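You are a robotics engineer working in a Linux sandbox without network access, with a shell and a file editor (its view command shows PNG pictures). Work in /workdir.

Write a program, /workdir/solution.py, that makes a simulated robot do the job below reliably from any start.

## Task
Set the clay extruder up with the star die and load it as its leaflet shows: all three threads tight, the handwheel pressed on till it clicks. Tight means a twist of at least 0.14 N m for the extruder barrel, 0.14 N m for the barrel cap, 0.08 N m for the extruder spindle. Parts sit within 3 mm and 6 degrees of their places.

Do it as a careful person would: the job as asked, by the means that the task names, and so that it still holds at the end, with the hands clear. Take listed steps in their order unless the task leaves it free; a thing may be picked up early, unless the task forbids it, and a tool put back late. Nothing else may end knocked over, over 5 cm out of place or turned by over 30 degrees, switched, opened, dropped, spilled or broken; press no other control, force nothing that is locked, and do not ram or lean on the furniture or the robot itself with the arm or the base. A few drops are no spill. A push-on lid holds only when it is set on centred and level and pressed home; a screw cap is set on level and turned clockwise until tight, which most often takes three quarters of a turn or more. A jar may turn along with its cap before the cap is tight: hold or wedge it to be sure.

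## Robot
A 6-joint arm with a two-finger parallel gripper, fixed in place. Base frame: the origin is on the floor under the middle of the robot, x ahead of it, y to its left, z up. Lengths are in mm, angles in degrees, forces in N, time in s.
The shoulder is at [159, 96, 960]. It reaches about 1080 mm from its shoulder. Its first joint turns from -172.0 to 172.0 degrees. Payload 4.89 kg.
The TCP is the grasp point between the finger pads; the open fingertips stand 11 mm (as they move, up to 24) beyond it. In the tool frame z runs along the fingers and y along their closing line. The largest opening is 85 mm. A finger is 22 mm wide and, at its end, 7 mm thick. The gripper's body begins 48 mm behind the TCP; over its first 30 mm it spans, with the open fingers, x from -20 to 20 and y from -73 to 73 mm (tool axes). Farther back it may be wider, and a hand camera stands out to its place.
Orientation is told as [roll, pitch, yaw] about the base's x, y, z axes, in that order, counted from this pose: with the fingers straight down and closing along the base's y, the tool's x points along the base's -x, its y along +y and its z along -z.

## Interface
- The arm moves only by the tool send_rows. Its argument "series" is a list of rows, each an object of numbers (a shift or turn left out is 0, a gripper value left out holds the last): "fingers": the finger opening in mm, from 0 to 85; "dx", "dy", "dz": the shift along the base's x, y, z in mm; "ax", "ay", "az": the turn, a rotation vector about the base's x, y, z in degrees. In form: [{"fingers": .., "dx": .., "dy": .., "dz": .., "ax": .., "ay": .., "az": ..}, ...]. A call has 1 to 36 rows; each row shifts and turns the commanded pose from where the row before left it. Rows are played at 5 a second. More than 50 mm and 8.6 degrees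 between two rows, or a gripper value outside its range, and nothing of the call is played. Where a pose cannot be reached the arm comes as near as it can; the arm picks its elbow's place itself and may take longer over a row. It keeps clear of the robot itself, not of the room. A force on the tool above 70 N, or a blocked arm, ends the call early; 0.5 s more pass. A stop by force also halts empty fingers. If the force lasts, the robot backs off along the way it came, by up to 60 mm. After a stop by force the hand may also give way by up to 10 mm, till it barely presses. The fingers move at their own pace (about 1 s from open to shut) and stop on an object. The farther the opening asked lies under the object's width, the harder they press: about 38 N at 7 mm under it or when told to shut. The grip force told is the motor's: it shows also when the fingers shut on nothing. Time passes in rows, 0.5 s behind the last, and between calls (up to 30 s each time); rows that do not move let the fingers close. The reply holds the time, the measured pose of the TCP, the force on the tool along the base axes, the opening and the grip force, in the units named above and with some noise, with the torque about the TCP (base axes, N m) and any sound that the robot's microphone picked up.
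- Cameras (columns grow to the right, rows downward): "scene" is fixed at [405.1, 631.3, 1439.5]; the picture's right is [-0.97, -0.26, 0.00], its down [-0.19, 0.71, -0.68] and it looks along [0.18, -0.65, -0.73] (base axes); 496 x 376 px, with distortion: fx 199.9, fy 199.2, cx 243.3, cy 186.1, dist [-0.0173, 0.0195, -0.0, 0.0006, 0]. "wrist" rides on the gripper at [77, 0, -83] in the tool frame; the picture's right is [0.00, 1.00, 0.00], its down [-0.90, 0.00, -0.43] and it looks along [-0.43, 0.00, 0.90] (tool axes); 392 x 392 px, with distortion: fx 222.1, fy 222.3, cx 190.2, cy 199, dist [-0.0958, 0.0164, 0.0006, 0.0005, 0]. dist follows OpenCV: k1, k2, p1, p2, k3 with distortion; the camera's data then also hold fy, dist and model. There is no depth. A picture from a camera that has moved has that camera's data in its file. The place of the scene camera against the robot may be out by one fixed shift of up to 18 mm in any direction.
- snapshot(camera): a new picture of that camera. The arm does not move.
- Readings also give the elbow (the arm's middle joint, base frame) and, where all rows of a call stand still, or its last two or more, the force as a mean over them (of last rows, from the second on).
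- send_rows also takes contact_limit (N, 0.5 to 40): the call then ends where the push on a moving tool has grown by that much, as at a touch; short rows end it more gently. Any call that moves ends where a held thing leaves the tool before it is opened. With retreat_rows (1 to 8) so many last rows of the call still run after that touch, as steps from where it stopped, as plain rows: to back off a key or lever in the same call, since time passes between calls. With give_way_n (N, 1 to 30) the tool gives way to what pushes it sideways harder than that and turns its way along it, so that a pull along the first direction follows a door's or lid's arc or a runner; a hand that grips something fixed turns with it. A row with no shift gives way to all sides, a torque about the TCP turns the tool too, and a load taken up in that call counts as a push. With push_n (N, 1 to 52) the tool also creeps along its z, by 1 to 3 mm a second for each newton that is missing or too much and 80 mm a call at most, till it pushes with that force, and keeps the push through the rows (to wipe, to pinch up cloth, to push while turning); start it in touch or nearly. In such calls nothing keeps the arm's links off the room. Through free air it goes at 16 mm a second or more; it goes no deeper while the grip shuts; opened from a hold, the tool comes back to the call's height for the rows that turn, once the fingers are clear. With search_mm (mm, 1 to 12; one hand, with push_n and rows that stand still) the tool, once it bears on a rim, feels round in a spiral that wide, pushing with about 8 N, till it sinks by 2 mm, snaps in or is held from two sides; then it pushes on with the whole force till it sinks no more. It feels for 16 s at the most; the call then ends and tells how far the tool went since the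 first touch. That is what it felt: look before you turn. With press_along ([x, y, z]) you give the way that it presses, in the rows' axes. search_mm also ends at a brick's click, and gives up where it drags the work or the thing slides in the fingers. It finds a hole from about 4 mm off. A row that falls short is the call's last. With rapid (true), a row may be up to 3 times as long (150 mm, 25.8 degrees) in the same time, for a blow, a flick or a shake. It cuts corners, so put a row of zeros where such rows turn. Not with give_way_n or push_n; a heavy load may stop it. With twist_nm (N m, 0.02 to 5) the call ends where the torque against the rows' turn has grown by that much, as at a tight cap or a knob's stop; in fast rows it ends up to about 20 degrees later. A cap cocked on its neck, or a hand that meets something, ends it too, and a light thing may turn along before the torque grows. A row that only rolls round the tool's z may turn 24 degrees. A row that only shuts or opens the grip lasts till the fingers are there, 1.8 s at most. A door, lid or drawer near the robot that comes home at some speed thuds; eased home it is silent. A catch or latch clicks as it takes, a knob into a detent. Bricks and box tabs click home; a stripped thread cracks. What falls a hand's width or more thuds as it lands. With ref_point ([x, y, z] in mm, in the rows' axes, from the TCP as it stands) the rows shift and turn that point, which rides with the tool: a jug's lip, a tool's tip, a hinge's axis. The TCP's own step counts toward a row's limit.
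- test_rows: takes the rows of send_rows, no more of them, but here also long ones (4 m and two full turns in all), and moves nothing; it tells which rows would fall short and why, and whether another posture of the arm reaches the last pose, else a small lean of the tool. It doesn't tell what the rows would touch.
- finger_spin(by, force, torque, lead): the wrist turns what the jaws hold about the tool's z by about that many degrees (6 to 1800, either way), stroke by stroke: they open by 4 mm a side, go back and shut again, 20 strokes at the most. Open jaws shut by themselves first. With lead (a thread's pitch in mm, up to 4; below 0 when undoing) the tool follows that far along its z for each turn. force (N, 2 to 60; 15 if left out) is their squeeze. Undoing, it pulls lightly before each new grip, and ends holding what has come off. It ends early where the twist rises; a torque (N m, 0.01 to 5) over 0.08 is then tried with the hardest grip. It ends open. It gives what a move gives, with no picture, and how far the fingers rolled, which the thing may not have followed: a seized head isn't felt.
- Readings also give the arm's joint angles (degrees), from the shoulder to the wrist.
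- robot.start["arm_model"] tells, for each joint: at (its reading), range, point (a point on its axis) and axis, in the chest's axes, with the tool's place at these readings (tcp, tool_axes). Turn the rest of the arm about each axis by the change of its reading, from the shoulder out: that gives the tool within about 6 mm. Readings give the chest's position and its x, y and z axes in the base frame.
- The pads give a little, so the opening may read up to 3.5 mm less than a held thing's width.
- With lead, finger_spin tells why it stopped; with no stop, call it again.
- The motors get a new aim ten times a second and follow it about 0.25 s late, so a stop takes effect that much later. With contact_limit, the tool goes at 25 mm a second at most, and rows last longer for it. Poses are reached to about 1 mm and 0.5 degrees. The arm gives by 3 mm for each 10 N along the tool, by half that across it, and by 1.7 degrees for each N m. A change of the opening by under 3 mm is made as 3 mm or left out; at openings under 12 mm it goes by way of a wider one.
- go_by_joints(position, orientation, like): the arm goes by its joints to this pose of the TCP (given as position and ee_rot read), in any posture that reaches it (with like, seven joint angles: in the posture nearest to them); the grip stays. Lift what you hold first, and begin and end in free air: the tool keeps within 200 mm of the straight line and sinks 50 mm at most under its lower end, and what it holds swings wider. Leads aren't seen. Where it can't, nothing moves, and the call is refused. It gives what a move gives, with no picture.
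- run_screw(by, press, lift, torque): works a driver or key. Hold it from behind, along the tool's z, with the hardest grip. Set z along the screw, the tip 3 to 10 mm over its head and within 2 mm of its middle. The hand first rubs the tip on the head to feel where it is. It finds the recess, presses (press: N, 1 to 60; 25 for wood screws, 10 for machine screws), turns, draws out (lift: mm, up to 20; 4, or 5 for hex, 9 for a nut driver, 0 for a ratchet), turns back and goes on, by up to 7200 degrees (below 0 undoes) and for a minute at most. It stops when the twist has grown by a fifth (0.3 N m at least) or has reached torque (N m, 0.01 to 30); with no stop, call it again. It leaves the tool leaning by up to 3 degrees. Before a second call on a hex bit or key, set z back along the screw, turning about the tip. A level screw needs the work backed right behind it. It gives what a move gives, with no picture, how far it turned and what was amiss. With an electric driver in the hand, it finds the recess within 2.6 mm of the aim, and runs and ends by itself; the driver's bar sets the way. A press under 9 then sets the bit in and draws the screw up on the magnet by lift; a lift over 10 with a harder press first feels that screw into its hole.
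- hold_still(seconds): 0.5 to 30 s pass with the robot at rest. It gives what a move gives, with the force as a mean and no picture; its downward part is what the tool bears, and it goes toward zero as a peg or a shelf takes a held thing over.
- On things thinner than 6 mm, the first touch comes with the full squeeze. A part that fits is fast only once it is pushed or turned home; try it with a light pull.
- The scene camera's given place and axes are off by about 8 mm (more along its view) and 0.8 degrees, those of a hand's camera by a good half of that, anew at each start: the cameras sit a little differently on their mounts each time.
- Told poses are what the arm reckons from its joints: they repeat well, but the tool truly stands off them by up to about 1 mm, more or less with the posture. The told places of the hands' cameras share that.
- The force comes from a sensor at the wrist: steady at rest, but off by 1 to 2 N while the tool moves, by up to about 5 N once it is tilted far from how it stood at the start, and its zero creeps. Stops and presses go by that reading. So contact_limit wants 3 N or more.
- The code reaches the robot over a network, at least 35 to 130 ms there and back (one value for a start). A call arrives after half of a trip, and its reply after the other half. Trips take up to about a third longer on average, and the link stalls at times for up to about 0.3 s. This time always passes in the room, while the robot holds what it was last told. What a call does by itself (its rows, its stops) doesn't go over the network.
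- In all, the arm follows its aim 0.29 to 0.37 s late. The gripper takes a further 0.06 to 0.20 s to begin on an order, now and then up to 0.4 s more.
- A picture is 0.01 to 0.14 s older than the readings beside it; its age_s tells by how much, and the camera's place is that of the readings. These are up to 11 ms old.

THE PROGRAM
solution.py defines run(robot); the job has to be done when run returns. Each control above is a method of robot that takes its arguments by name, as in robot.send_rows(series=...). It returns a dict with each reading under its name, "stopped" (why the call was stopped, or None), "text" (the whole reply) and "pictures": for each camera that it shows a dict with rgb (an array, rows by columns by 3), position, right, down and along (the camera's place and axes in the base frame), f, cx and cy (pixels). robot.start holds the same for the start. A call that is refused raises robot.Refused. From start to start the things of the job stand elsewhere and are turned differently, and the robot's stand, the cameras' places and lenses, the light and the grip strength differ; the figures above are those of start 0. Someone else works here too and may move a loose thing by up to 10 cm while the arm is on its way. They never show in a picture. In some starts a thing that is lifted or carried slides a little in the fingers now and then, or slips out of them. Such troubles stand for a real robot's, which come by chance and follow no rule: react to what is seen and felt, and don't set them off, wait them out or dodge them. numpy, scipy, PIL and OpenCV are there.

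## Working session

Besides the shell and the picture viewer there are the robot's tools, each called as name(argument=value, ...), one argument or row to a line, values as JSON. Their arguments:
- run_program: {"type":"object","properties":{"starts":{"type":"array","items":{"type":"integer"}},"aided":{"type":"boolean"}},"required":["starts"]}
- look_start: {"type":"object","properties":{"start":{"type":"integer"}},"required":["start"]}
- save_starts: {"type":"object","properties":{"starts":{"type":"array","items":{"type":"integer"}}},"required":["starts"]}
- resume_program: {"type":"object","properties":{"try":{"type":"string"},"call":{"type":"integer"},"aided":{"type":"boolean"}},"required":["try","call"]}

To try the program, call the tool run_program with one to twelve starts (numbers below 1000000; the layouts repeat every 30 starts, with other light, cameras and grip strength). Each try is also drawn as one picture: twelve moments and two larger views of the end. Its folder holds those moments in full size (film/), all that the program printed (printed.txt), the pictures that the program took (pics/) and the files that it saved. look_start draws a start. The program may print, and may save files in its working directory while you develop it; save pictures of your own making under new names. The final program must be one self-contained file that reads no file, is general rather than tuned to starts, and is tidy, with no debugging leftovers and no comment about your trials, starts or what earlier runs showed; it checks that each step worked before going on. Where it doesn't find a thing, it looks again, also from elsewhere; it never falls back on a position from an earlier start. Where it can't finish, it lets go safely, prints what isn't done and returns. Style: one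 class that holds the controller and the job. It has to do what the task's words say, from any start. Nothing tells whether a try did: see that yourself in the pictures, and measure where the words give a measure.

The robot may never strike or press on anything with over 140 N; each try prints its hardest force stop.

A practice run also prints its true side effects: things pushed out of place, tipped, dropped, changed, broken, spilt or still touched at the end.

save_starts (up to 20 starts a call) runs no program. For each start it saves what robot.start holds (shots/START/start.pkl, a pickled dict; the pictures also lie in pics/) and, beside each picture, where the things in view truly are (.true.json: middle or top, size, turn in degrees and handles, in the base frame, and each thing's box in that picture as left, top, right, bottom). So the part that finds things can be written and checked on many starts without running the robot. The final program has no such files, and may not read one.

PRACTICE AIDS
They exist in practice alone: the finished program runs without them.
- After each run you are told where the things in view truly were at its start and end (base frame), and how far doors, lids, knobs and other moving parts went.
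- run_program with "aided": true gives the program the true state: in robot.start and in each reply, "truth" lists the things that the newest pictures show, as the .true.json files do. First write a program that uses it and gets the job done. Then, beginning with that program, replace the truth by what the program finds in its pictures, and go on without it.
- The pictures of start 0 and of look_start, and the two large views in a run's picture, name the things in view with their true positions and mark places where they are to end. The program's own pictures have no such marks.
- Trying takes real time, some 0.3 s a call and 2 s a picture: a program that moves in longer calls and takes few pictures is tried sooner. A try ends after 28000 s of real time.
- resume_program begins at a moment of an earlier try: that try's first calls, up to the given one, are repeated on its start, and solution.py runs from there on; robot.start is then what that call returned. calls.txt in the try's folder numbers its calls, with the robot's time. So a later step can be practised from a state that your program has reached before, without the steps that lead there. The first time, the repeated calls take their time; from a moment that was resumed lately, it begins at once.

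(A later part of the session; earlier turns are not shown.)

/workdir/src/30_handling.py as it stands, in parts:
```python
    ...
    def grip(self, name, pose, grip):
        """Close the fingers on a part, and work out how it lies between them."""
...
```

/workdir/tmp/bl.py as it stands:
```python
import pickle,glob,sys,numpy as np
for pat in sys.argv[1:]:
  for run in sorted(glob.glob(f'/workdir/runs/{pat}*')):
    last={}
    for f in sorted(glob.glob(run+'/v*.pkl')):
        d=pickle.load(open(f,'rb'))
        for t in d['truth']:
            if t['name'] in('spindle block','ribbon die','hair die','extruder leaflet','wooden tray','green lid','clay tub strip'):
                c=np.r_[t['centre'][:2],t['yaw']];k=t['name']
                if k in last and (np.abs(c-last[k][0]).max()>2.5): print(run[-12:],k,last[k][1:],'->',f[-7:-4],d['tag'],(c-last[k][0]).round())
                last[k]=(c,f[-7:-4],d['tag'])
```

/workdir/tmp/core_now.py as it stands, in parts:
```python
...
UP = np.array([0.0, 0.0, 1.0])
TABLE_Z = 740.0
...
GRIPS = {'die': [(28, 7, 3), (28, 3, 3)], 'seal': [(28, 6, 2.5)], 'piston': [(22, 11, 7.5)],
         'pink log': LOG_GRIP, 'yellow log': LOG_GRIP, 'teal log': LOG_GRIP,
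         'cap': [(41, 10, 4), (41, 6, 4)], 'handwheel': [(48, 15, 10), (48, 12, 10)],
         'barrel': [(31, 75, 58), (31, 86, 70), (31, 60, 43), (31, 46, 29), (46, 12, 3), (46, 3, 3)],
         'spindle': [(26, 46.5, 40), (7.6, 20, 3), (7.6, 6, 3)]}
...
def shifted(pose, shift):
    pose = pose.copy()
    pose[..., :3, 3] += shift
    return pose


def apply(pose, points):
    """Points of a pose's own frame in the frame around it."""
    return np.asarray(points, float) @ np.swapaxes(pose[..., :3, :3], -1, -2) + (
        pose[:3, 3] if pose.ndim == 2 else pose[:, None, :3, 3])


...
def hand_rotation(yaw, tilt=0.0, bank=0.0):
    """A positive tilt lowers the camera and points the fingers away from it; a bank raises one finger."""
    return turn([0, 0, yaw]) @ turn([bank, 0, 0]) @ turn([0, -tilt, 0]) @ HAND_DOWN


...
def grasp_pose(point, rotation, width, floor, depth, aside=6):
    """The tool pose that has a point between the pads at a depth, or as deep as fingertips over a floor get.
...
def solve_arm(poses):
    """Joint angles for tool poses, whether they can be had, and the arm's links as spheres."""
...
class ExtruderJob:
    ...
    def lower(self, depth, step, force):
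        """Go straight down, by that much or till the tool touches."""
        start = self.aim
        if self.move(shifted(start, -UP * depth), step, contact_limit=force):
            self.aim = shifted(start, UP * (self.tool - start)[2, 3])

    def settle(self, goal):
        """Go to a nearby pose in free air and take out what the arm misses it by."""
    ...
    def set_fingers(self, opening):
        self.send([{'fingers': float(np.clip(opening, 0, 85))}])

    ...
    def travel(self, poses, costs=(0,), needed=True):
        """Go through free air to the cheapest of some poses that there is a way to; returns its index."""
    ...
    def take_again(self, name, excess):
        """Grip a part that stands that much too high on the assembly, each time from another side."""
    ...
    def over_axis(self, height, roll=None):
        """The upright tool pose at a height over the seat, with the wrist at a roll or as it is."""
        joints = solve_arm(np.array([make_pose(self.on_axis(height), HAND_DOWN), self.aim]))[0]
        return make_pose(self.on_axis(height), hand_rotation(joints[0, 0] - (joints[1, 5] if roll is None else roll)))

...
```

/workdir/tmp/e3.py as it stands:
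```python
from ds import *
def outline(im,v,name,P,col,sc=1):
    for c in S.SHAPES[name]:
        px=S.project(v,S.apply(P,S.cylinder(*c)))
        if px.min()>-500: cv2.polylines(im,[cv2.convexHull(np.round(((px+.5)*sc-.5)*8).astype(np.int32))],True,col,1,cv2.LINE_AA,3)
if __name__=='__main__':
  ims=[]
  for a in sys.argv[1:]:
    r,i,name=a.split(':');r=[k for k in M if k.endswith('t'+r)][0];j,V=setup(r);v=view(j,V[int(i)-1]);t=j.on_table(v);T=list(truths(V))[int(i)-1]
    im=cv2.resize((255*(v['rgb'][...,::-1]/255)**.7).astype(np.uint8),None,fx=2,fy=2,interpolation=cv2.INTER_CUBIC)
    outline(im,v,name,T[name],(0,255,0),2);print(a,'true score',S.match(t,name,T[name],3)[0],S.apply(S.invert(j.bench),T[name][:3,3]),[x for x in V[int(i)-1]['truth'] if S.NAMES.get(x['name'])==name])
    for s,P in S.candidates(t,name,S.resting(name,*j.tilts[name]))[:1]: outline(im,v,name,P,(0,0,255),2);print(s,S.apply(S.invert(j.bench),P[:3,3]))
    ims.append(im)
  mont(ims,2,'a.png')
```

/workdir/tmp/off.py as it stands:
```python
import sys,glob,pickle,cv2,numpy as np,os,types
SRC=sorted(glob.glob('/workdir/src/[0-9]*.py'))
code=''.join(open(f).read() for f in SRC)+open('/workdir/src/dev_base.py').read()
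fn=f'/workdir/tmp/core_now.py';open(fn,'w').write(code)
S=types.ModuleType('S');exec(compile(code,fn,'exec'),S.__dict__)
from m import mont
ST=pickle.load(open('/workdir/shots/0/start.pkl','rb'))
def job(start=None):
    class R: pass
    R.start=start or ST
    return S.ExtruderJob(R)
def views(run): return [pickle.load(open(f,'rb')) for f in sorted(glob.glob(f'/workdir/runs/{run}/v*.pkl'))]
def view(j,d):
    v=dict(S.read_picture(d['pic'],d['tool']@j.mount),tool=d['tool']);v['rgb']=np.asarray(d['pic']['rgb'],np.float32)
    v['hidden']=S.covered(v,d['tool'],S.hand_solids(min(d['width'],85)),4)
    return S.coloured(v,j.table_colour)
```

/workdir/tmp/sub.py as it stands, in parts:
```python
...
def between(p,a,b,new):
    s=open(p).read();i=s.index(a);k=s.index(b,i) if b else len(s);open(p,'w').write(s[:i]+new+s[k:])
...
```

```bash
cd /workdir; cat src/30_handling.py; cat src/dev_base.py src/dev_drop.py
```

```text
    # ---- Picking up and putting down

    def grasps(self, name, pose):
        """Ways to take a part as (cost, tool pose, way in, opening, grip, pose); the cheapest leave it ready to fit."""
        standing = not lies(pose)
        yaws = heading_of(pose[:3, 0 if standing else 2]) + np.arange(0, 360, 180 if not standing else 60 if name == 'handwheel' else 10)
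        variants = [(0, 17), (0, 6)] + [(bank, 10) for bank in (15, -15, 30, -30) if not standing]
        plans, aside = [], 0 if guise(name, pose) == 'tipped cap' else 6
        for tilt, grip in itertools.product((0, 15, -15, 30, -30, 45, -45, 52, -55), GRIPS[name]):
            width, height, floor = grip
            point, ready = apply(pose, UP * height), tilt == 0 and grip == GRIPS[name][0] and pose[2, 2] > 0.7
            lowest = pose[2, 3] + floor if ready else TABLE_Z + level_of(name, pose) + 2.5
            poses = np.array([grasp_pose(point, hand_rotation(yaw, tilt, bank), width, lowest, depth, aside)
                              for yaw in yaws for bank, depth in variants[:1 if ready else None]])
            inside, spheres = invert(poses) @ pose, hand_spheres(width + 3)
            depth = tip_reach(width) - apply(inside, [UP * height])[:, 0, 2]
            fits = (shape_distance(SHAPES[name], pose, apply(poses, spheres[:, :3])) - spheres[:, 3]).min(1) > 0
            cost = np.maximum(np.abs(lean_of(inside)), abs(tilt)) + 50 * np.abs(poses[:, 2, 1])
            cost += 35 * (width != GRIPS[name][0][0])
            cost += 0 if ready else 100 + 0.6 * abs(height - 0.65 * SHAPES[name][-1][2]) + 3 * np.maximum(10 - depth, 0)
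            for gap, ways in itertools.product((20, 10), ([UP] * len(poses), -poses[:, :3, 2])[:2 - ready]):
                room = np.min([self.clearance(shifted(poses, np.multiply(ways, back)), width + gap, None, name)
                               for back in (0, 15, 45)], 0)
                costs = cost + self.effort(poses, np.where(fits & (depth > (0 if standing else 2.5)), room, -1)) + 1.5 * (20 - gap)
                plans += [(*each, width + gap, grip, pose) for each in zip(costs, poses, ways) if np.isfinite(each[0])]
            if plans and ready:
                break
        return plans

    def pick(self, name, stuck):
        """Take a part up, or at least get it out of a corner; returns whether it is held as it has to be fitted."""
        pose = self.locate(name)
        if name == 'spindle' and lies(pose):
            self.find_hole()
        plans = [] if stuck else self.grasps(name, pose)
        if not stuck and lies(pose) and len(SHAPES[name]) == 1:  # either end of a plain cylinder can be its top
            plans += self.grasps(name, spun(pose, 180, centre(name, pose)))
        index = self.travel([shifted(goal, way * 45) for _, goal, way, *_ in plans], [plan[0] for plan in plans], False)
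        if index is None:
            self.nudge(name, pose)
            return False
        _, goal, way, opening, grip, pose = plans[index]
        self.set_fingers(opening)
        self.confirm(name, pose, goal, opening)
        self.settle(shifted(goal, way * 22))
        self.loose.pop(name)
        if self.move(goal, 2.5, contact_limit=6):
            self.upset.add(name)
            raise RuntimeError(f'the fingers touched something on their way to the {name}')
        self.grip(name, pose, grip)
        self.lift(way, lies(pose))
        return grip == GRIPS[name][0] and abs(lean_of(self.held[1])) < 3

    def nudge(self, name, pose):
        """Draw a part that cannot be gripped towards more room, with the fingertips on top of it."""
        points = apply(pose, skin(name))
        top = points[points[:, 2] > points[:, 2].max() - 1].mean(0)
        way = max(ring(28, 0, 16), key=lambda each: np.sum(
            [np.log(np.clip(self.room_distance(points + each * share + UP, name), 0.1, 60)) for share in (0.3, 1)]))
        leans = list(itertools.product((0, 180, 90, 270), (0, 15, -15, 30, -30), (0, 15, -15, 30, -30)))
        rotations = [hand_rotation(heading_of(way) + yaw, tilt, bank) for yaw, tilt, bank in leans]
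        poses = np.array([make_pose(top - way / 4 * lies(pose) - each[:, 2] * tip_reach(0), each) for each in rotations])
        room = np.min([self.clearance(shifted(poses, shift), 0, None, name) for shift in (UP * 2, way, UP * 25)], 0)
        self.set_fingers(0)
        self.travel(shifted(poses, UP * 25), self.effort(poses, room) + np.abs(leans) % 180 @ [0.2, 1, 1])
        self.loose.pop(name)
        self.upset.add(name)
        self.lower(30, 1.2, 3)
        self.follow(line(self.aim, shifted(self.aim, way), 2.0), push_n=4, press_along=[0, 0, -1])
        self.rise(top[2] + 20)

    def confirm(self, name, pose, goal, opening):
        """A last look, since things may have been moved while the arm was on its way."""
        self.remember(name, pose, FAINT)
        view = self.look()
        self.notice(view)
        ray = unit(centre(name, pose) - view['pose'][:3, 3])
        if name not in self.loose or np.linalg.norm(np.cross(ray, centre(name, self.loose[name]) - centre(name, pose))) > 5:
            raise RuntimeError(f'the {name} has been moved')
        if self.clearance(goal, opening, None, name)[0] < -1:
            raise RuntimeError(f'something is in the way of the {name}')

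    def grip(self, name, pose, grip):
        """Close the fingers on a part, and work out how it lies between them."""
        width, height, _ = grip
        asked = max(width - (3 if 'log' in name else 10), 0)
        self.set_fingers(asked)
        self.empty_width = asked + 1.5
        if not max(self.empty_width, width - 3) < self.width < width + (9 if name == 'handwheel' else 3):
            self.upset.add(name)
            self.set_fingers(width + 16)
            raise RuntimeError(f'the fingers did not close on the {name}')
        inside = invert(self.tool) @ pose
        rotation = turn([0, 180 + lean_of(inside), 0])
        self.held = name, make_pose(apply(inside, UP * height) * [1, 0, 1] - rotation[:, 2] * height, rotation)

    def lift(self, way, sideways):
        """Lift the load clear; a lying one may have to come away from what it lies against."""
        ways = np.vstack([way, UP, unit(ring(0.35, 1, 8))] if sideways else [way, UP])
        room = np.sum([np.minimum(self.clearance(shifted(np.array([self.aim] * len(ways)), ways * up), self.width, self.held), 5)
                       for up in (8, 16, 30, 45)], 0)
        stopped = self.move(shifted(self.aim, ways[room.argmax()] * 45), 6.0, contact_limit=15)
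        if stopped:
            raise RuntimeError(stopped)

    def holding(self, spots, tilt=0.0):
        """Tool poses, at all yaws, that have the load's origin at spots and its axis at a tilt."""
        rotations = [self.bench[:3, :3] @ hand_rotation(yaw, lean_of(self.held[1]) - tilt) for yaw in range(0, 360, 15)]
        return np.array([make_pose(spot - rotation @ self.held[1][:3, 3], rotation) for spot in spots for rotation in rotations])

    def hover(self, goals, lift, costs=0, without=None):
        """Carry the load to a place that high over the handiest of some tool poses; returns that, or None."""
        above, opening = shifted(goals, UP * (lift + 15)), self.width + 16
        room = np.minimum(self.clearance(above, opening, self.held), self.clearance(goals, opening, None, without))
        index = self.travel(above, costs + self.effort(above, room), needed=False)
        if index is None:
            return None
        self.settle(shifted(goals[index], UP * lift))
        return goals[index]

    def release(self):
        """Open the fingers and draw the hand up, clear of the part; returns where the part was let go."""
        name, inside = self.held
        pose, self.held = self.tool @ inside, None
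        self.set_fingers(self.width + 14)
        self.rise(apply(pose, skin(name))[:, 2].max() + 12)
        return pose

    def into_block(self):
        """Stand the held spindle in its block; returns whether it went in."""
        goal = self.hover(self.holding([self.hole + UP * 13]), BLOCK_TOP - 10)
        if goal is None:
            return False
        self.lower(BLOCK_TOP - 10, 1.0, 4)
        if self.tool[2, 3] > goal[2, 3] + 12:
            self.send([{}] * 3, push_n=8, search_mm=4, press_along=[0, 0, -1])
            self.lower(self.aim[2, 3] - goal[2, 3], 1.0, 5)
        if self.tool[2, 3] > goal[2, 3] + 12:
            self.rise(self.tool[2, 3] + 10)
            return False
        self.release()
        self.remember('spindle', make_pose(self.hole))
        return True

    def onto_table(self, tilt, fall):
        """Let the held part go over a free spot, at a tilt and from a height at most; returns whether the arm could.

        A negative height asks for that much room under the hand, to swivel the part onto its foot first.
        """
        name, inside = self.held
        spots = grid(range(-220, 240, 20), range(-120, 170, 20), 0)
        spots, near_edge = apply(self.bench, spots), np.maximum(-spots[:, 1], 0)
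        costs = 0.1 * np.abs(np.linalg.norm((spots - ARM_FOOT)[:, :2], axis=1) - 620) + 0.3 * near_edge
        costs += 0.04 * np.linalg.norm(spots - self.aim[:3, 3], axis=1) - np.minimum(self.room_distance(spots + UP * 5), 80)
        best = np.argsort(costs)[:24:2]
        goals = self.holding(spots[best] + UP * (resting(name, tilt)[2, 3] - TABLE_Z), tilt)
        costs, axes = np.repeat(costs[best], len(goals) // len(best)), (goals @ inside)[:, :3, 2] * [1, 1, 0]
        spheres = hand_spheres(self.width)
        lift = TABLE_Z + 2.5 - (apply(goals[0], spheres[:, :3])[:, 2] - spheres[:, 3]).min()
        goals = shifted(goals, UP * max(lift, 0) - axes * SHAPES[name][-1][2] / 2)
        if fall < 0:
            costs += self.effort(goals, self.clearance(shifted(goals, -DRAG * axes), self.width + 16))
        elif abs(tilt) > 45:
            room = self.clearance([slanted_grasps(name, pose) for pose in goals @ inside], self.width + 20)
            costs -= 8 * np.clip(room.reshape(-1, 2).max(1), 0, 9)
        if lift > fall or self.hover(goals, 10, costs) is None:
            return False
        self.lower(11 if lift > 0 else 16, 1.0, 4)
        if fall < 0:
            self.swivel()
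        self.let_go()
        return True

    def swivel(self):
        """Ease the grip and drag the tilted load's edge over the table, which turns it between the pads."""
        self.set_fingers(self.width - 2)
        goal = shifted(self.aim, -DRAG * (self.tool @ self.held[1])[:3, 2] * [1, 1, 0])
        self.follow(line(self.aim, goal, 2.0), push_n=26, press_along=[0, 0, -1])

    def let_go(self):
        """Release the part over the table, and expect it there in whatever way it comes to rest."""
        name = self.held[0]
        self.remember(name, shifted(resting(name, 0), centre(name, self.release()) * [1, 1, 0]))
        self.upset.add(name)

    def put_down(self):
        """Set the held part down so that it stands, or tips onto its foot, if the grip allows; else on its side."""
        name, lean = self.held[0], lean_of(self.held[1])
        if name == 'spindle' and self.into_block():
            return
        steepest = np.degrees(np.arctan(2 * SHAPES[name][0][0] / SHAPES[name][-1][2])) - 12
        tilts = [tilt for tilt in (0, 12, 25, 36, 45) if tilt < steepest]
        ways = [(tilt, fall) for fall in (3, 12, 28) for tilt in tilts]
        ways += [(tilt, 14) for tilt in RESTS[name] if 45 < tilt < 135] or [(tilt, -5) for tilt in range(58, 95, 6)]
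        ways += [(tilt, 14) for tilt in RESTS[name] if tilt > 135]
        if not any(self.onto_table(np.copysign(tilt, lean), fall) for tilt, fall in ways):
            self.lower(self.aim[2, 3] - TABLE_Z, 3.0, 4)
            self.let_go()

    def fetch(self, name):
        """End up holding a part upright from above, putting it down to take it anew as often as that needs."""
        for count in range(6):
            if self.pick(name, stuck=self.retries == 5 and not count):
                return
            if self.held:
                self.put_down()
        raise RuntimeError(f'the {name} could not be taken from above')



import pickle, time, os
np.set_printoptions(suppress=True,linewidth=200,precision=2)
NAMES={'star die':'die','nylon seal':'seal','pink clay log':'pink log','yellow clay log':'yellow log','teal clay log':'teal log','white piston':'piston','extruder barrel':'barrel','barrel cap':'cap','extruder spindle':'spindle','red handwheel':'handwheel','ribbon die':'ribbon die','hair die':'hair die'}
def true_pose(t):
    R=turn([0,0,t['yaw']+180*(t['name']=='extruder spindle' and t['tilt']>45)])@turn([0,t['tilt'],0])
    return make_pose(np.array(t['centre'])+[0,0,0]-R[:,2]*t['size'][2]/2,R)
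def angle(a,b): return np.degrees(np.arccos(np.clip(a@b,-1,1)))
def centre_of(name,P): return apply(P,UP*SHAPES[name][-1][2]/2)

class Drop(Dev):
    fuse=None;dropped=()
    def grip(s,name,pose,grip):
        super().grip(name,pose,grip)
        rng=np.random.default_rng(int(abs(pose[0,3]*1000)));s.fuse=None;s.asked=max(grip[0]-(3 if 'log' in name else 10),0)
        if name not in s.dropped and rng.random()<(0.45 if name in('barrel','spindle') else 0.8): s.fuse=int(rng.integers(5,34))
    def send(s,rows,**o):
        if s.held and s.fuse is not None and 'push_n' not in o:
            if len(rows)>s.fuse:
                rows=[dict(r) for r in rows[:s.fuse+3]];rows[s.fuse]['fingers']=s.width+12;s.fuse=None;s.dropped+=(s.held[0],)
                s.state=s.robot.send_rows(series=rows,**o);s.robot.hold_still(seconds=0.5);s.aim=s.tool;s.log(f' forced drop {s.held[0]}')
                return super().send([{'fingers':float(s.asked)}]) or 'caught again'
            s.fuse-=len(rows)
        return super().send(rows,**o)
    def locate(s,name):
        try: return super().locate(name)
        except RuntimeError as e:
            if 'nowhere' in str(e) and s.retries>=2: raise KeyError(f'lost {name} last truth {apply(invert(s.bench),s.truth[name]["centre"]).round()}')
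            raise
def run(robot):
    j=Drop(robot)
    try: j.run()
    except KeyError as e: j.log(str(e),2)
    except Exception: j.log(traceback.format_exc(),2)
    print(f'real {time.time()-j.t0:.0f}s calls {j.robot.n}')
```

```bash
cd /workdir; (cd tmp; python bl.py 033); ls runs | tail -15; grep -n -i "seal\|barrel" runs/033_start124/log.txt | head -80
```

```text
033_start134 ribbon die ('035', 'lifted barrel') -> 036 locate barrel [ 24. -15.  17.]
033_start134 ribbon die ('041', 'pick barrel') -> 042 lifted barrel [ 3. -2.  0.]
032_start96
032_start97
032_start99
033_start121
033_start122
033_start124
033_start125
033_start128
033_start130
033_start131
033_start133
033_start134
033_start136
033_start138
033_start139
92:== fit_next seal #73 t169 real 213
94:  view 24 #75 locate seal
95: located seal at [-104.  187.    4.] err[ 0.5 -0.3  0.5] ang0 dtilt0 tilt 0 score 0.60
98:  view 25 #78 pick seal
103: grip seal (28, 6, 2.5) lean 0 in [ 0.24 -0.   27.4 ] w 27.5
105:  view 26 #84 lifted seal
106: lifted seal err[-0.4  0.1 -0.2] ang0 dtilt0
108:!! #85 seal the seal slipped out of the fingers
110:== fit_next seal #86 t204 real 254
122:!! #96 seal the fingers did not close on the seal
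124:== fit_next seal #97 t230 real 277
136:!! #107 seal the fingers did not close on the seal
138:== fit_next seal #108 t259 real 300
145:== fit_next barrel #113 t273 real 310
147:  view 27 #115 locate barrel
148: located barrel at [ 14. 170.  21.] err[0.3 0.2 0.9] ang1 dtilt-0 tilt 96 score 0.60
151:  view 28 #118 pick barrel
155: grip barrel (31, 60, 43) lean 50 in [39.84 -0.   44.81] w 30.7
157:  view 29 #123 lifted barrel
158: lifted barrel err[0.5 0.  0.8] ang3 dtilt-1
161: forced drop barrel
163:!! #126 barrel the barrel slipped out of the fingers
165:== fit_next barrel #127 t307 real 361
167:  view 30 #129 locate barrel
170:  view 31 #131 locate barrel
173:  view 32 #133 locate barrel
176:  view 33 #135 locate barrel
179:  view 34 #137 locate barrel
181:  view 35 #139 locate barrel
183:  view 36 #141 locate barrel
185:  view 37 #143 locate barrel
186: located barrel at [ 83. 129.  21.] err[-0.1  0.2  0.9] ang99 dtilt-0 tilt 96 score 0.60
190:  view 38 #147 pick barrel
194: grip barrel (31, 60, 43) lean 51 in [39.62 -0.   45.27] w 30.7
196:  view 39 #152 lifted barrel
197: lifted barrel err[ 0.4 -0.1  1.3] ang97 dtilt-0
201:  view 40 #156 hover barrel
202: hover barrel err[-0.8  1.2 -0.2] ang0 dtilt0
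207:  view 41 #161 locate barrel
209:  view 42 #163 locate barrel
211:  view 43 #165 locate barrel
213:  view 44 #167 locate barrel
214: located barrel at [-159.   21.   45.] err[ 0.4 -0.4  0. ] ang0 dtilt0 tilt 0 score 0.49
217:  view 45 #170 pick barrel
222: grip barrel (31, 75, 58) lean 0 in [ 0.83  0.   81.99] w 31.6
224:  view 46 #176 lifted barrel
225: lifted barrel err[ 0.1 -0.4 11.2] ang0 dtilt0
230:  view 47 #181 hover barrel
231: hover barrel err[-0.5 -0.9 12.2] ang1 dtilt-1
236: set in barrel foot 73.1
237:!! #185 barrel the barrel does not go in
244:  view 48 #192 hover barrel
245: hover barrel err[ 1.2 -0.2  9.3] ang2 dtilt-1
249:== fit_next barrel #195 t528 real 717
251:  view 49 #197 locate barrel
253:  view 50 #199 locate barrel
255:  view 51 #201 locate barrel
257:  view 52 #203 locate barrel
258: located barrel at [-159.   -3.   45.] err[ 0.6 -0.4  0. ] ang0 dtilt0 tilt 0 score 0.48
261:  view 53 #206 pick barrel
265: grip barrel (31, 75, 58) lean -0 in [-0.05  0.   81.4 ] w 31.3
267:  view 54 #211 lifted barrel
268: lifted barrel err[ 0.5 -0.3 -0.4] ang0 dtilt0
271:  view 55 #214 hover barrel
272: hover barrel err[-0.  -0.1 -0. ] ang0 dtilt0
277: set in barrel foot 62.8
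278:!! #218 barrel the barrel does not go in
283:  view 56 #223 hover barrel
284: hover barrel err[ 0.3 -0.3  1.9] ang0 dtilt0
288:== fit_next barrel #226 t626 real 855
290:  view 57 #228 locate barrel
292:  view 58 #230 locate barrel
294:  view 59 #232 locate barrel
296:  view 60 #234 locate barrel
298:  view 61 #236 locate barrel
300:  view 62 #238 locate barrel
302:  view 63 #240 locate barrel
305:  view 64 #243 locate barrel
307:  view 65 #245 locate barrel
310:  view 66 #248 locate barrel
```

```bash
cd /workdir; cat src/dev_log.py
```

```text
import traceback
RESUME=None
class Tap:
    def __init__(s,robot,job,n=0): s.__dict__.update(robot=robot,job=job,n=n,Refused=robot.Refused,start=robot.start)
    def __getattr__(s,m):
        def f(**k):
            s.n+=1;j=s.job
            r=getattr(s.robot,m)(**k)
            if m!='snapshot' and 'position' in r:
                p=np.array(r['position']) if j.bench is None else apply(invert(j.bench),r['position'])
                o={a:b for a,b in k.items() if a!='series'}
                if 'series' in k: o['n']=len(k['series']); o.update({a:round(b,1) for a,b in k['series'][0].items() if a=='fingers'})
                extra=' '.join(l for l in r['text'].split('\n') if re.match('heard|stopped|fingers rolled|strokes|went|search|note',l))
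                j.log(f"   #{s.n} t{r['time_s']:.0f} {m if m!='send_rows' else ''}{o} p{p.round(1)} F{r['force']} Tz{r['torque'][2]} w{r['width']} {extra}",0)
            if m=='snapshot': j.snap=r
            for t in r.get('truth') or []:
                if t['name'] in NAMES: j.truth[NAMES[t['name']]]=t
            return r
        return f
class Dev(ExtruderJob):
    def __init__(s,robot):
        s.bench=None;s.truth={};s.tag='';s.nv=0;s.f=open('log.txt','w');s.t0=time.time()
        if RESUME:
            super().__init__(robot) if 'wrist' in robot.start.get('pictures',{}) else s.__dict__.update(block=np.array(BLOCK,float),scores=dict.fromkeys(SHAPES,SURE),upset=set(),placed=None,retries=0,chance=np.random.default_rng(0))
            s.scores=dict.fromkeys(SHAPES,SURE)
            s.__dict__.update(pickle.load(open(RESUME,'rb')));s.robot=Tap(robot,s,s.n0);s.state=robot.start
        else: super().__init__(Tap(robot,s))
    def log(s,t,show=1):
        s.f.write(t+'\n');s.f.flush()
        if show>1: print(t)
    def keep(s):
        s.n0=s.robot.n;pickle.dump({k:v for k,v in s.__dict__.items() if k not in('robot','f','state','snap','last')},open(f'state_{s.n0}.pkl','wb'))
    def err(s,name,P):
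        t=s.truth.get(name)
        if t is None or name not in [NAMES.get(x['name']) for x in s.snap.get('truth') or []]: return ''
        return f"err{(centre_of(name,P)-t['centre']).round(1)} ang{angle(P[:3,2],true_pose(t)[:3,2]):.0f} dtilt{angle(P[:3,2],UP)-t['tilt']:.0f}"
    def look(s,camera='wrist'):
        v=s.last=super().look(camera);s.nv+=1
        pickle.dump(dict(pic=s.snap['pictures'][camera],camera=camera,tool=s.tool,width=s.state['width'],truth=s.snap.get('truth') or [],tag=s.tag,call=s.robot.n,
            **{k:getattr(s,k) for k in('bench','mount','held','leaflet','leaflet_half','table_colour','stack_top','fitted','loose','upset','scores','block','hole','last_seen')}),open(f'v{s.nv:03d}.pkl','wb'))
        s.log(f'  view {s.nv} #{s.robot.n} {s.tag}');return v
    def notice(s,view):
        super().notice(view);bad=[]
        for t in s.snap.get('truth') or []:
            k=NAMES.get(t['name'])
            if k and k not in s.fitted and 1 and not(s.held and s.held[0]==k):
                if k not in s.loose: bad.append('no '+k)
                elif np.linalg.norm(centre_of(k,s.loose[k])-t['centre'])>6: bad.append(k+' '+s.err(k,s.loose[k]))
        if bad: s.log('  notice: '+'; '.join(bad))
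    def calibrate(s,ov):
        s.tag='calib';m=s.mount;super().calibrate(ov);d=invert(m)@s.mount;s.tag='survey'
        e=''
        for t in s.snap.get('truth') or []:
            if t['name']=='spindle block': e=f"block {apply(invert(s.bench),t['centre']).round(1)}"
        s.log(f' calib {d[:3,3]} {turn_of(d[:3,:3])} {e}')
    def survey(s,ov):
        super().survey(ov)
        l=invert(s.bench)@s.leaflet;s.log(f' survey touch {s.touch_error:.2f} leaflet {l[0,3]:.0f} {l[1,3]:.0f} {s.leaflet_half:.0f} {turn_of(l[:3,:3])[2]:.0f} missing {SHAPES.keys()-s.loose.keys()}')
    def locate(s,name):
        s.tag='locate '+name;P=super().locate(name);s.log(f' located {name} at {apply(invert(s.bench),centre_of(name,P)).round()} {s.err(name,P)} tilt {np.degrees(np.arccos(np.clip(P[2,2],-1,1))):.0f} score {s.scores[name]:.2f}');s.tag='pick '+name;return P
    def grip(s,name,pose,grip):
        super().grip(name,pose,grip);s.log(f' grip {name} {grip} lean {lean_of(s.held[1]):.0f} in {s.held[1][:3,3]} w {s.width}')
    def peek(s,tag):
        s.tag=tag+' '+s.held[0];s.look();s.log(f' {s.tag} {s.err(s.held[0],s.tool@s.held[1])}')
    def lift(s,*a,**k):
        super().lift(*a,**k);s.peek('lifted')
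    def hover(s,*a,**k):
        g=super().hover(*a,**k)
        if g is not None: s.peek('hover')
        return g
    def seat(s,name):
        try: super().seat(name)
        finally:
            if s.held: s.log(f' set in {name} foot {s.foot_height():.1f}')
    def nudge(s,name,pose):
        s.log(f' nudge {name}',2);super().nudge(name,pose)
    def swivel(s):
        super().swivel();s.peek('swivelled')
    def in_barrel(s,name):
        s.tag='in_barrel '+name;r=super().in_barrel(name)
        s.log(f" in_barrel {name} {sample(s.last['maps'][MARKS[name][0][0]], project(s.last, s.on_axis(FILLING[name]) + ring(4, 0))).mean():.2f}");return r
    def feel(s,h):
        e=super().feel(h);s.log(f' feel {h} {e:.2f}');return e
    def wrench(s,*a):
        e=super().wrench(*a);s.log(f' wrench {e}');return e
    def attempt(s,step):
        def tried():
            a=(list(STEPS)+[''])[len(s.fitted)]
            s.keep();s.log(f'== {step.__name__} {a} #{s.robot.n} t{s.state["time_s"]:.0f} real {time.time()-s.t0:.0f}')
            try: step()
            except (RuntimeError,s.robot.Refused) as e:
                s.log(f'!! #{s.robot.n} {a} {e}');raise
        return super().attempt(tried)
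    def run(s):
        if not RESUME: return super().run()
        while len(s.fitted)<len(STEPS) and s.attempt(s.fit_next): pass
        s.attempt(s.withdraw);print('fitted',s.fitted)
def run(robot):
    j=Dev(robot)
    try: j.run()
    except Exception: j.log(traceback.format_exc(),2)
    print(f'real {time.time()-j.t0:.0f}s calls {j.robot.n}')
```

```bash
cd /workdir; sed -n 88,146p runs/033_start124/log.txt | cut -c1-220; cat tmp/r1.py; ls runs/033_start124 runs/033_start124/film | head -120 | tr '\n' ' '
```

```text
   #71 t166 {'contact_limit': 4, 'n': 25} p[-0.1  0.6 90.4] F[-0.2, 0.0, 0.3] Tz0.01 w12.5 stopped in row 21: the force on the tool changed by as much as was asked; the commanded pose now lies on the row's line, as far a
   #72 t168 {'push_n': 6, 'n': 4} p[-0.1  0.6 90. ] F[-1.1, 1.5, 6.5] Tz0.0 w11.9 
 feel 65.7 0.00
   #73 t169 {'n': 5} p[ -0.4   0.3 108.4] F[-0.7, -0.2, -0.3] Tz0.01 w12.5 
== fit_next seal #73 t169 real 213
   #74 t176 {'n': 30} p[-182.2  187.4   42.6] F[0.2, 0.3, 0.3] Tz0.0 w12.5 
  view 24 #75 locate seal
 located seal at [-104.  187.    4.] err[ 0.5 -0.3  0.5] ang0 dtilt0 tilt 0 score 0.60
   #76 t184 {'n': 23} p[-103.7  187.4   71.3] F[-0.5, 0.2, -0.5] Tz0.0 w12.5 
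   #77 t185 {'n': 1, 'fingers': 48.0} p[-103.7  187.4   71.3] F[0.0, 0.0, 0.0] Tz0.0 w48.1 
  view 25 #78 pick seal
   #79 t190 {'n': 5} p[-103.4  187.6   47.6] F[-0.1, -0.1, -0.3] Tz-0.02 w48.4 
   #80 t191 {'n': 3} p[-104.7  187.6   49.1] F[-0.2, 0.5, 0.0] Tz0.0 w48.4 
   #81 t194 {'contact_limit': 6, 'n': 11} p[-104.6  187.5   27.3] F[-0.2, 0.0, 0.3] Tz0.01 w48.4 
   #82 t195 {'n': 1, 'fingers': 18.0} p[-104.6  187.5   27.4] F[-0.4, 0.5, 0.3] Tz0.01 w27.5 
 grip seal (28, 6, 2.5) lean 0 in [ 0.24 -0.   27.4 ] w 27.5
   #83 t198 {'contact_limit': 15, 'n': 10} p[-104.7  187.4   71.7] F[-0.2, -0.3, -0.7] Tz0.0 w27.5 
  view 26 #84 lifted seal
 lifted seal err[-0.4  0.1 -0.2] ang0 dtilt0
   #85 t201 {'n': 14} p[  0.4  -0.4 115. ] F[0.0, 0.3, -0.5] Tz0.0 w18.0 stopped in row 14: the held thing left the tool; the commanded pose is now the measured one
!! #85 seal the seal slipped out of the fingers
   #86 t204 {'n': 8} p[  0.2  -0.5 165.3] F[-0.7, 0.4, -0.5] Tz-0.02 w18.3 
== fit_next seal #86 t204 real 254
   #87 t205 {'n': 6} p[  0.   -0.3 129.2] F[-0.4, 0.2, 0.2] Tz-0.01 w18.0 
   #88 t206 {'n': 1, 'fingers': 12.0} p[  0.   -0.3 129.2] F[-0.1, 0.6, 0.4] Tz0.01 w11.9 
   #89 t214 {'contact_limit': 4, 'n': 36} p[ 0.2 -0.2 98.7] F[-0.6, 0.2, 0.1] Tz0.0 w12.5 stopped in row 33: the force on the tool changed by as much as was asked; the commanded pose now lies on the row's line, as far al
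   #90 t215 {'push_n': 6, 'n': 4} p[ 0.3 -0.2 98.7] F[-1.9, 1.2, 6.6] Tz0.0 w12.5 
 feel 72 2.40
   #91 t217 {'n': 6} p[  0.   -0.4 126.9] F[-0.2, -0.1, -0.5] Tz0.01 w11.9 
   #92 t218 {'n': 1, 'fingers': 52.0} p[  0.   -0.4 126.8] F[-0.1, -0.1, -0.4] Tz0.01 w51.9 
   #93 t220 {'n': 5} p[  0.2   0.6 126.9] F[-0.5, 0.4, -0.5] Tz0.01 w51.9 
   #94 t224 {'contact_limit': 6, 'n': 17} p[ 0.4  0.3 92.7] F[0.0, 0.4, 0.0] Tz0.01 w51.9 
   #95 t226 {'n': 1, 'fingers': 18.0} p[-1.9  2.8 96. ] F[5.3, 5.9, 7.3] Tz0.0 w19.1 
   #96 t228 {'n': 1, 'fingers': 44.0} p[-2.4  2.9 96.6] F[-0.2, 0.2, -0.6] Tz0.0 w44.4 
!! #96 seal the fingers did not close on the seal
   #97 t230 {'n': 8} p[ -0.5   0.  145. ] F[-0.6, 0.3, -0.4] Tz0.0 w44.4 
== fit_next seal #97 t230 real 277
   #98 t232 {'n': 5} p[  0.1   0.1 129.5] F[-0.3, 0.1, 0.0] Tz0.0 w44.4 
   #99 t233 {'n': 1, 'fingers': 12.0} p[  0.1   0.1 129.5] F[-0.5, 0.1, -0.1] Tz0.0 w12.5 
   #100 t240 {'contact_limit': 4, 'n': 36} p[ 0.5  0.2 98.7] F[-0.2, -0.3, -0.4] Tz0.01 w12.5 stopped in row 34: the force on the tool changed by as much as was asked; the commanded pose now lies on the row's line, as fa
   #101 t242 {'push_n': 6, 'n': 4} p[ 0.6  0.2 98.6] F[-1.6, 1.4, 6.9] Tz0.01 w12.5 
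 feel 72 2.30
   #102 t244 {'n': 6} p[  0.5   0.2 126.6] F[-0.4, 0.1, -0.4] Tz0.0 w12.5 
   #103 t245 {'n': 1, 'fingers': 52.0} p[  0.5   0.2 126.6] F[-0.2, 0.3, -0.9] Tz-0.01 w52.5 
   #104 t248 {'n': 13} p[  0.5   0.4 126.6] F[-0.5, 0.3, -0.3] Tz0.0 w52.5 
   #105 t252 {'contact_limit': 6, 'n': 16} p[ 0.3  0.4 91.6] F[-0.3, 0.2, -0.5] Tz0.01 w52.5 
   #106 t254 {'n': 1, 'fingers': 18.0} p[-2.9 -1.4 95.4] F[-8.0, 10.2, 11.4] Tz0.02 w19.7 
   #107 t257 {'n': 1, 'fingers': 44.0} p[-3.3 -1.8 96. ] F[-0.2, 0.1, -0.8] Tz-0.01 w44.4 
!! #107 seal the fingers did not close on the seal
   #108 t259 {'n': 8} p[  0.3   0.5 144.2] F[-0.5, 0.0, -0.8] Tz-0.01 w44.4 
== fit_next seal #108 t259 real 300
   #109 t260 {'n': 5} p[ -0.3  -0.8 128.7] F[-0.2, 0.2, -0.5] Tz0.0 w44.4 
   #110 t262 {'n': 1, 'fingers': 12.0} p[  0.   -0.6 128.8] F[-0.3, 0.1, -0.4] Tz0.01 w12.5 
   #111 t269 {'contact_limit': 4, 'n': 36} p[ 0.1 -0.6 97.8] F[-0.3, -0.1, -0.6] Tz0.0 w12.5 stopped in row 34: the force on the tool changed by as much as was asked; the commanded pose now lies on the row's line, as far
   #112 t271 {'push_n': 6, 'n': 4} p[-0.3 -0.2 96.7] F[-0.6, 1.3, 4.5] Tz0.02 w12.5 
 feel 72 0.40
   #113 t273 {'n': 6} p[  0.   -0.1 127.6] F[-0.2, 0.2, -0.7] Tz-0.01 w12.5 
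== fit_next barrel #113 t273 real 310
   #114 t277 {'n': 16} p[ 69.4 224.2 131.8] F[0.0, 0.6, -0.5] Tz-0.01 w12.5 
from off import *
from e3 import outline
def replay(run,i):
    d=pickle.load(open(glob.glob(f'/workdir/runs/{run}*/v{int(i):03d}.pkl')[0],'rb'));j=job()
    for k in ('bench','mount','held','leaflet','leaflet_half','table_colour','stack_top','fitted','loose','hole','upset','scores','block','last_seen'):
        if k in d: setattr(j,k,d[k])
    if 'scores' not in d: j.scores=dict.fromkeys(S.SHAPES,S.SURE);j.upset={k for k,t in d['tilts'].items() if len(t)>1}
    v=view(j,d);return j,v,d
def big(v,sc=2): return cv2.resize((255*(v['rgb'][...,::-1]/255)**.7).astype(np.uint8),None,fx=sc,fy=sc,interpolation=cv2.INTER_CUBIC)
if __name__=='__main__':
    import time
    ims=[];sc=float(sys.argv[1])
    for a in sys.argv[3:]:
        j,v,d=replay(*a.split(':'));T=j.open_tops(v);t=T[0];im=big(v,sc);t0=time.time();j.notice(v);F={k:P for k,P in j.loose.items() if S.shown(v,k,P)>.3}
        im[cv2.resize(t['hidden'].astype(np.uint8),im.shape[1::-1])>0]//=2
        for k,P in F.items():
            outline(im,v,k,P,(0,0,255),sc);p=S.project(v,P[:3,3])*sc;cv2.putText(im,f'{k} {S.match(T[S.level_of(k,P)],k,P,3)[0]:.2f}',(int(p[0])+10,int(p[1])-10),0,.45,(255,255,0),1)
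        cv2.putText(im,a+' '+d['tag']+f' {time.time()-t0:.1f}s',(5,15),0,.5,(0,255,255),1);ims.append(im)
    mont(ims,int(sys.argv[2]),'a.png')
runs/033_start124: calls.txt film film.png log.txt pics printed.txt solution.py state_0.pkl state_108.pkl state_113.pkl state_127.pkl state_195.pkl state_226.pkl state_276.pkl state_29.pkl state_324.pkl state_403.pkl state_43.pkl state_435.pkl state_515.pkl state_73.pkl state_86.pkl state_97.pkl v001.pkl v002.pkl v003.pkl v004.pkl v005.pkl v006.pkl v007.pkl v008.pkl v009.pkl v010.pkl v011.pkl v012.pkl v013.pkl v014.pkl v015.pkl v016.pkl v017.pkl v018.pkl v019.pkl v020.pkl v021.pkl v022.pkl v023.pkl v024.pkl v025.pkl v026.pkl v027.pkl v028.pkl v029.pkl v030.pkl v031.pkl v032.pkl v033.pkl v034.pkl v035.pkl v036.pkl v037.pkl v038.pkl v039.pkl v040.pkl v041.pkl v042.pkl v043.pkl v044.pkl v045.pkl v046.pkl v047.pkl v048.pkl v049.pkl v050.pkl v051.pkl v052.pkl v053.pkl v054.pkl v055.pkl v056.pkl v057.pkl v058.pkl v059.pkl v060.pkl v061.pkl v062.pkl v063.pkl v064.pkl v065.pkl v066.pkl v067.pkl v068.pkl v069.pkl v070.pkl v071.pkl v072.pkl v073.pkl v074.pkl v075.pkl v076.pkl v077.pkl v078.pkl v079.pkl v080.pkl v081.pkl v082.pkl v083.pkl v084.pkl v085.pkl v086.pkl v087.pkl v088.pkl v089.pkl v090.pkl v091.pkl v092.pkl v093.pkl v094.pkl v095.pkl v096.pkl 
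```

```bash
cd /workdir/tmp; cat cr.py; cat w1.py; python w1.py 033_start124 seal 24 60 | head -50
```

```text
from r1 import *
def crop(run,i,name,half=22,size=220,draw=None):
    j,v,d=replay(run,i)
    t=[t for t in d['truth'] if S.NAMES.get(t['name'])==name]
    if not t: return np.zeros((size,size,3),np.uint8)
    c=np.array(t[0]['centre']);p=S.project(v,c);r=half*222/np.linalg.norm(c-v['pose'][:3,3]);k=size/2/r
    im=cv2.warpAffine((255*(v['rgb'][...,::-1]/255)**.8).astype(np.uint8),np.array([[k,0,size/2-k*p[0]],[0,k,size/2-k*p[1]]]),(size,size),flags=cv2.INTER_CUBIC)
    cv2.putText(im,f"{run[-8:]}:{i} t{t[0]['tilt']}",(3,12),0,.4,(0,255,255),1);return im
if __name__=='__main__':
    ims=[]
    for a in sys.argv[1:]:
        run,i,k,name=a.split(':')
        ims+=[crop(run,x,name) for x in range(int(i),int(k)+1)]
    mont(ims,5,'a.png')
from r1 import *
run,name,a,b=sys.argv[1],sys.argv[2],int(sys.argv[3]),int(sys.argv[4])
for i in range(a,b):
    d=pickle.load(open(f'/workdir/runs/{run}/v{i:03d}.pkl','rb'))
    for x in d['truth']:
        if S.NAMES.get(x['name'],'').startswith(name): print(i,d['tag'],S.apply(S.invert(d['bench']),x['centre']).round(),x['tilt'],x['yaw'])
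24 locate seal [-105.  187.    4.] 0 117.0
25 pick seal [-105.  187.    4.] 0 117.0
26 lifted seal [-105.  188.   49.] 0 117.0
27 locate barrel [-21.   7.  61.] 37 170.0
28 pick barrel [-21.   7.  61.] 37 170.0
29 lifted barrel [-21.   7.  61.] 37 170.0
30 locate barrel [-21.   7.  61.] 37 170.0
31 locate barrel [-21.   7.  61.] 37 170.0
32 locate barrel [-21.   7.  61.] 37 170.0
33 locate barrel [-21.   7.  61.] 37 170.0
34 locate barrel [-21.   7.  61.] 37 170.0
35 locate barrel [-21.   7.  61.] 37 170.0
36 locate barrel [-21.   7.  61.] 37 170.0
37 locate barrel [-21.   7.  61.] 37 170.0
38 pick barrel [-21.   7.  61.] 37 170.0
39 lifted barrel [-21.   7.  61.] 37 170.0
40 hover barrel [-21.   7.  61.] 37 170.0
41 locate barrel [-21.   7.  61.] 37 170.0
42 locate barrel [-21.   7.  61.] 37 170.0
43 locate barrel [-21.   7.  61.] 37 170.0
44 locate barrel [-21.   7.  61.] 37 170.0
45 pick barrel [-21.   7.  61.] 37 170.0
46 lifted barrel [-21.   7.  61.] 37 170.0
47 hover barrel [-21.   7.  61.] 37 170.0
48 hover barrel [-11.  10.  63.] 48 169.0
49 locate barrel [-11.  10.  63.] 48 169.0
50 locate barrel [-11.  10.  63.] 48 169.0
51 locate barrel [-11.  10.  63.] 48 169.0
52 locate barrel [-11.  10.  63.] 48 169.0
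53 pick barrel [-11.  10.  63.] 48 169.0
54 lifted barrel [-11.  10.  63.] 48 169.0
55 hover barrel [-11.  10.  63.] 48 169.0
56 hover barrel [11. 11. 63.] 49 91.0
57 locate barrel [11. 11. 63.] 49 91.0
58 locate barrel [11. 11. 63.] 49 91.0
59 locate barrel [11. 11. 63.] 49 91.0
```

```bash
cd /workdir; cp -r src tmp/src_033; cat > tmp/p1.py <<'EOF'
import sys;sys.path.insert(0,'/workdir/tmp');from sub import *
between(J,"    def take_again(self, name, excess):","    def over_axis(",'''    def take_again(self, name, pose, heading):
        """Grip a part that does not sit right on the assembly, with the fingers closing across a heading."""
        width, height, floor = grip = GRIPS[name][0]
        goals = np.array([grasp_pose(apply(pose, UP * height), hand_rotation(heading + half), width, pose[2, 3] + floor, 17)
                          for half in (0, 180)])
        lift = TABLE_Z + self.stack_top + 42 - goals[0, 2, 3]
        above = shifted(goals, UP * lift)
        self.settle(above[self.travel(above, np.abs(solve_arm(above)[0][:, 5] + 60))])
        self.set_fingers(width + 24)
        self.lower(lift, 2.5, 6)
        self.grip(name, pose, grip)

''')
print(open(J).read().count('def over_axis'))
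EOF
cat tmp/sub.py
```

```text
import os
os.chdir('/workdir')
def sub(p,a,b):
    s=open(p).read();assert s.count(a)==1,(p,s.count(a),a);open(p,'w').write(s.replace(a,b))
def between(p,a,b,new):
    s=open(p).read();i=s.index(a);k=s.index(b,i) if b else len(s);open(p,'w').write(s[:i]+new+s[k:])
H,V,Mo,L,Ha,J=['src/'+x for x in '00_head.py 01_vision.py 10_motion.py 20_looking.py 30_handling.py 40_job.py'.split()]
```

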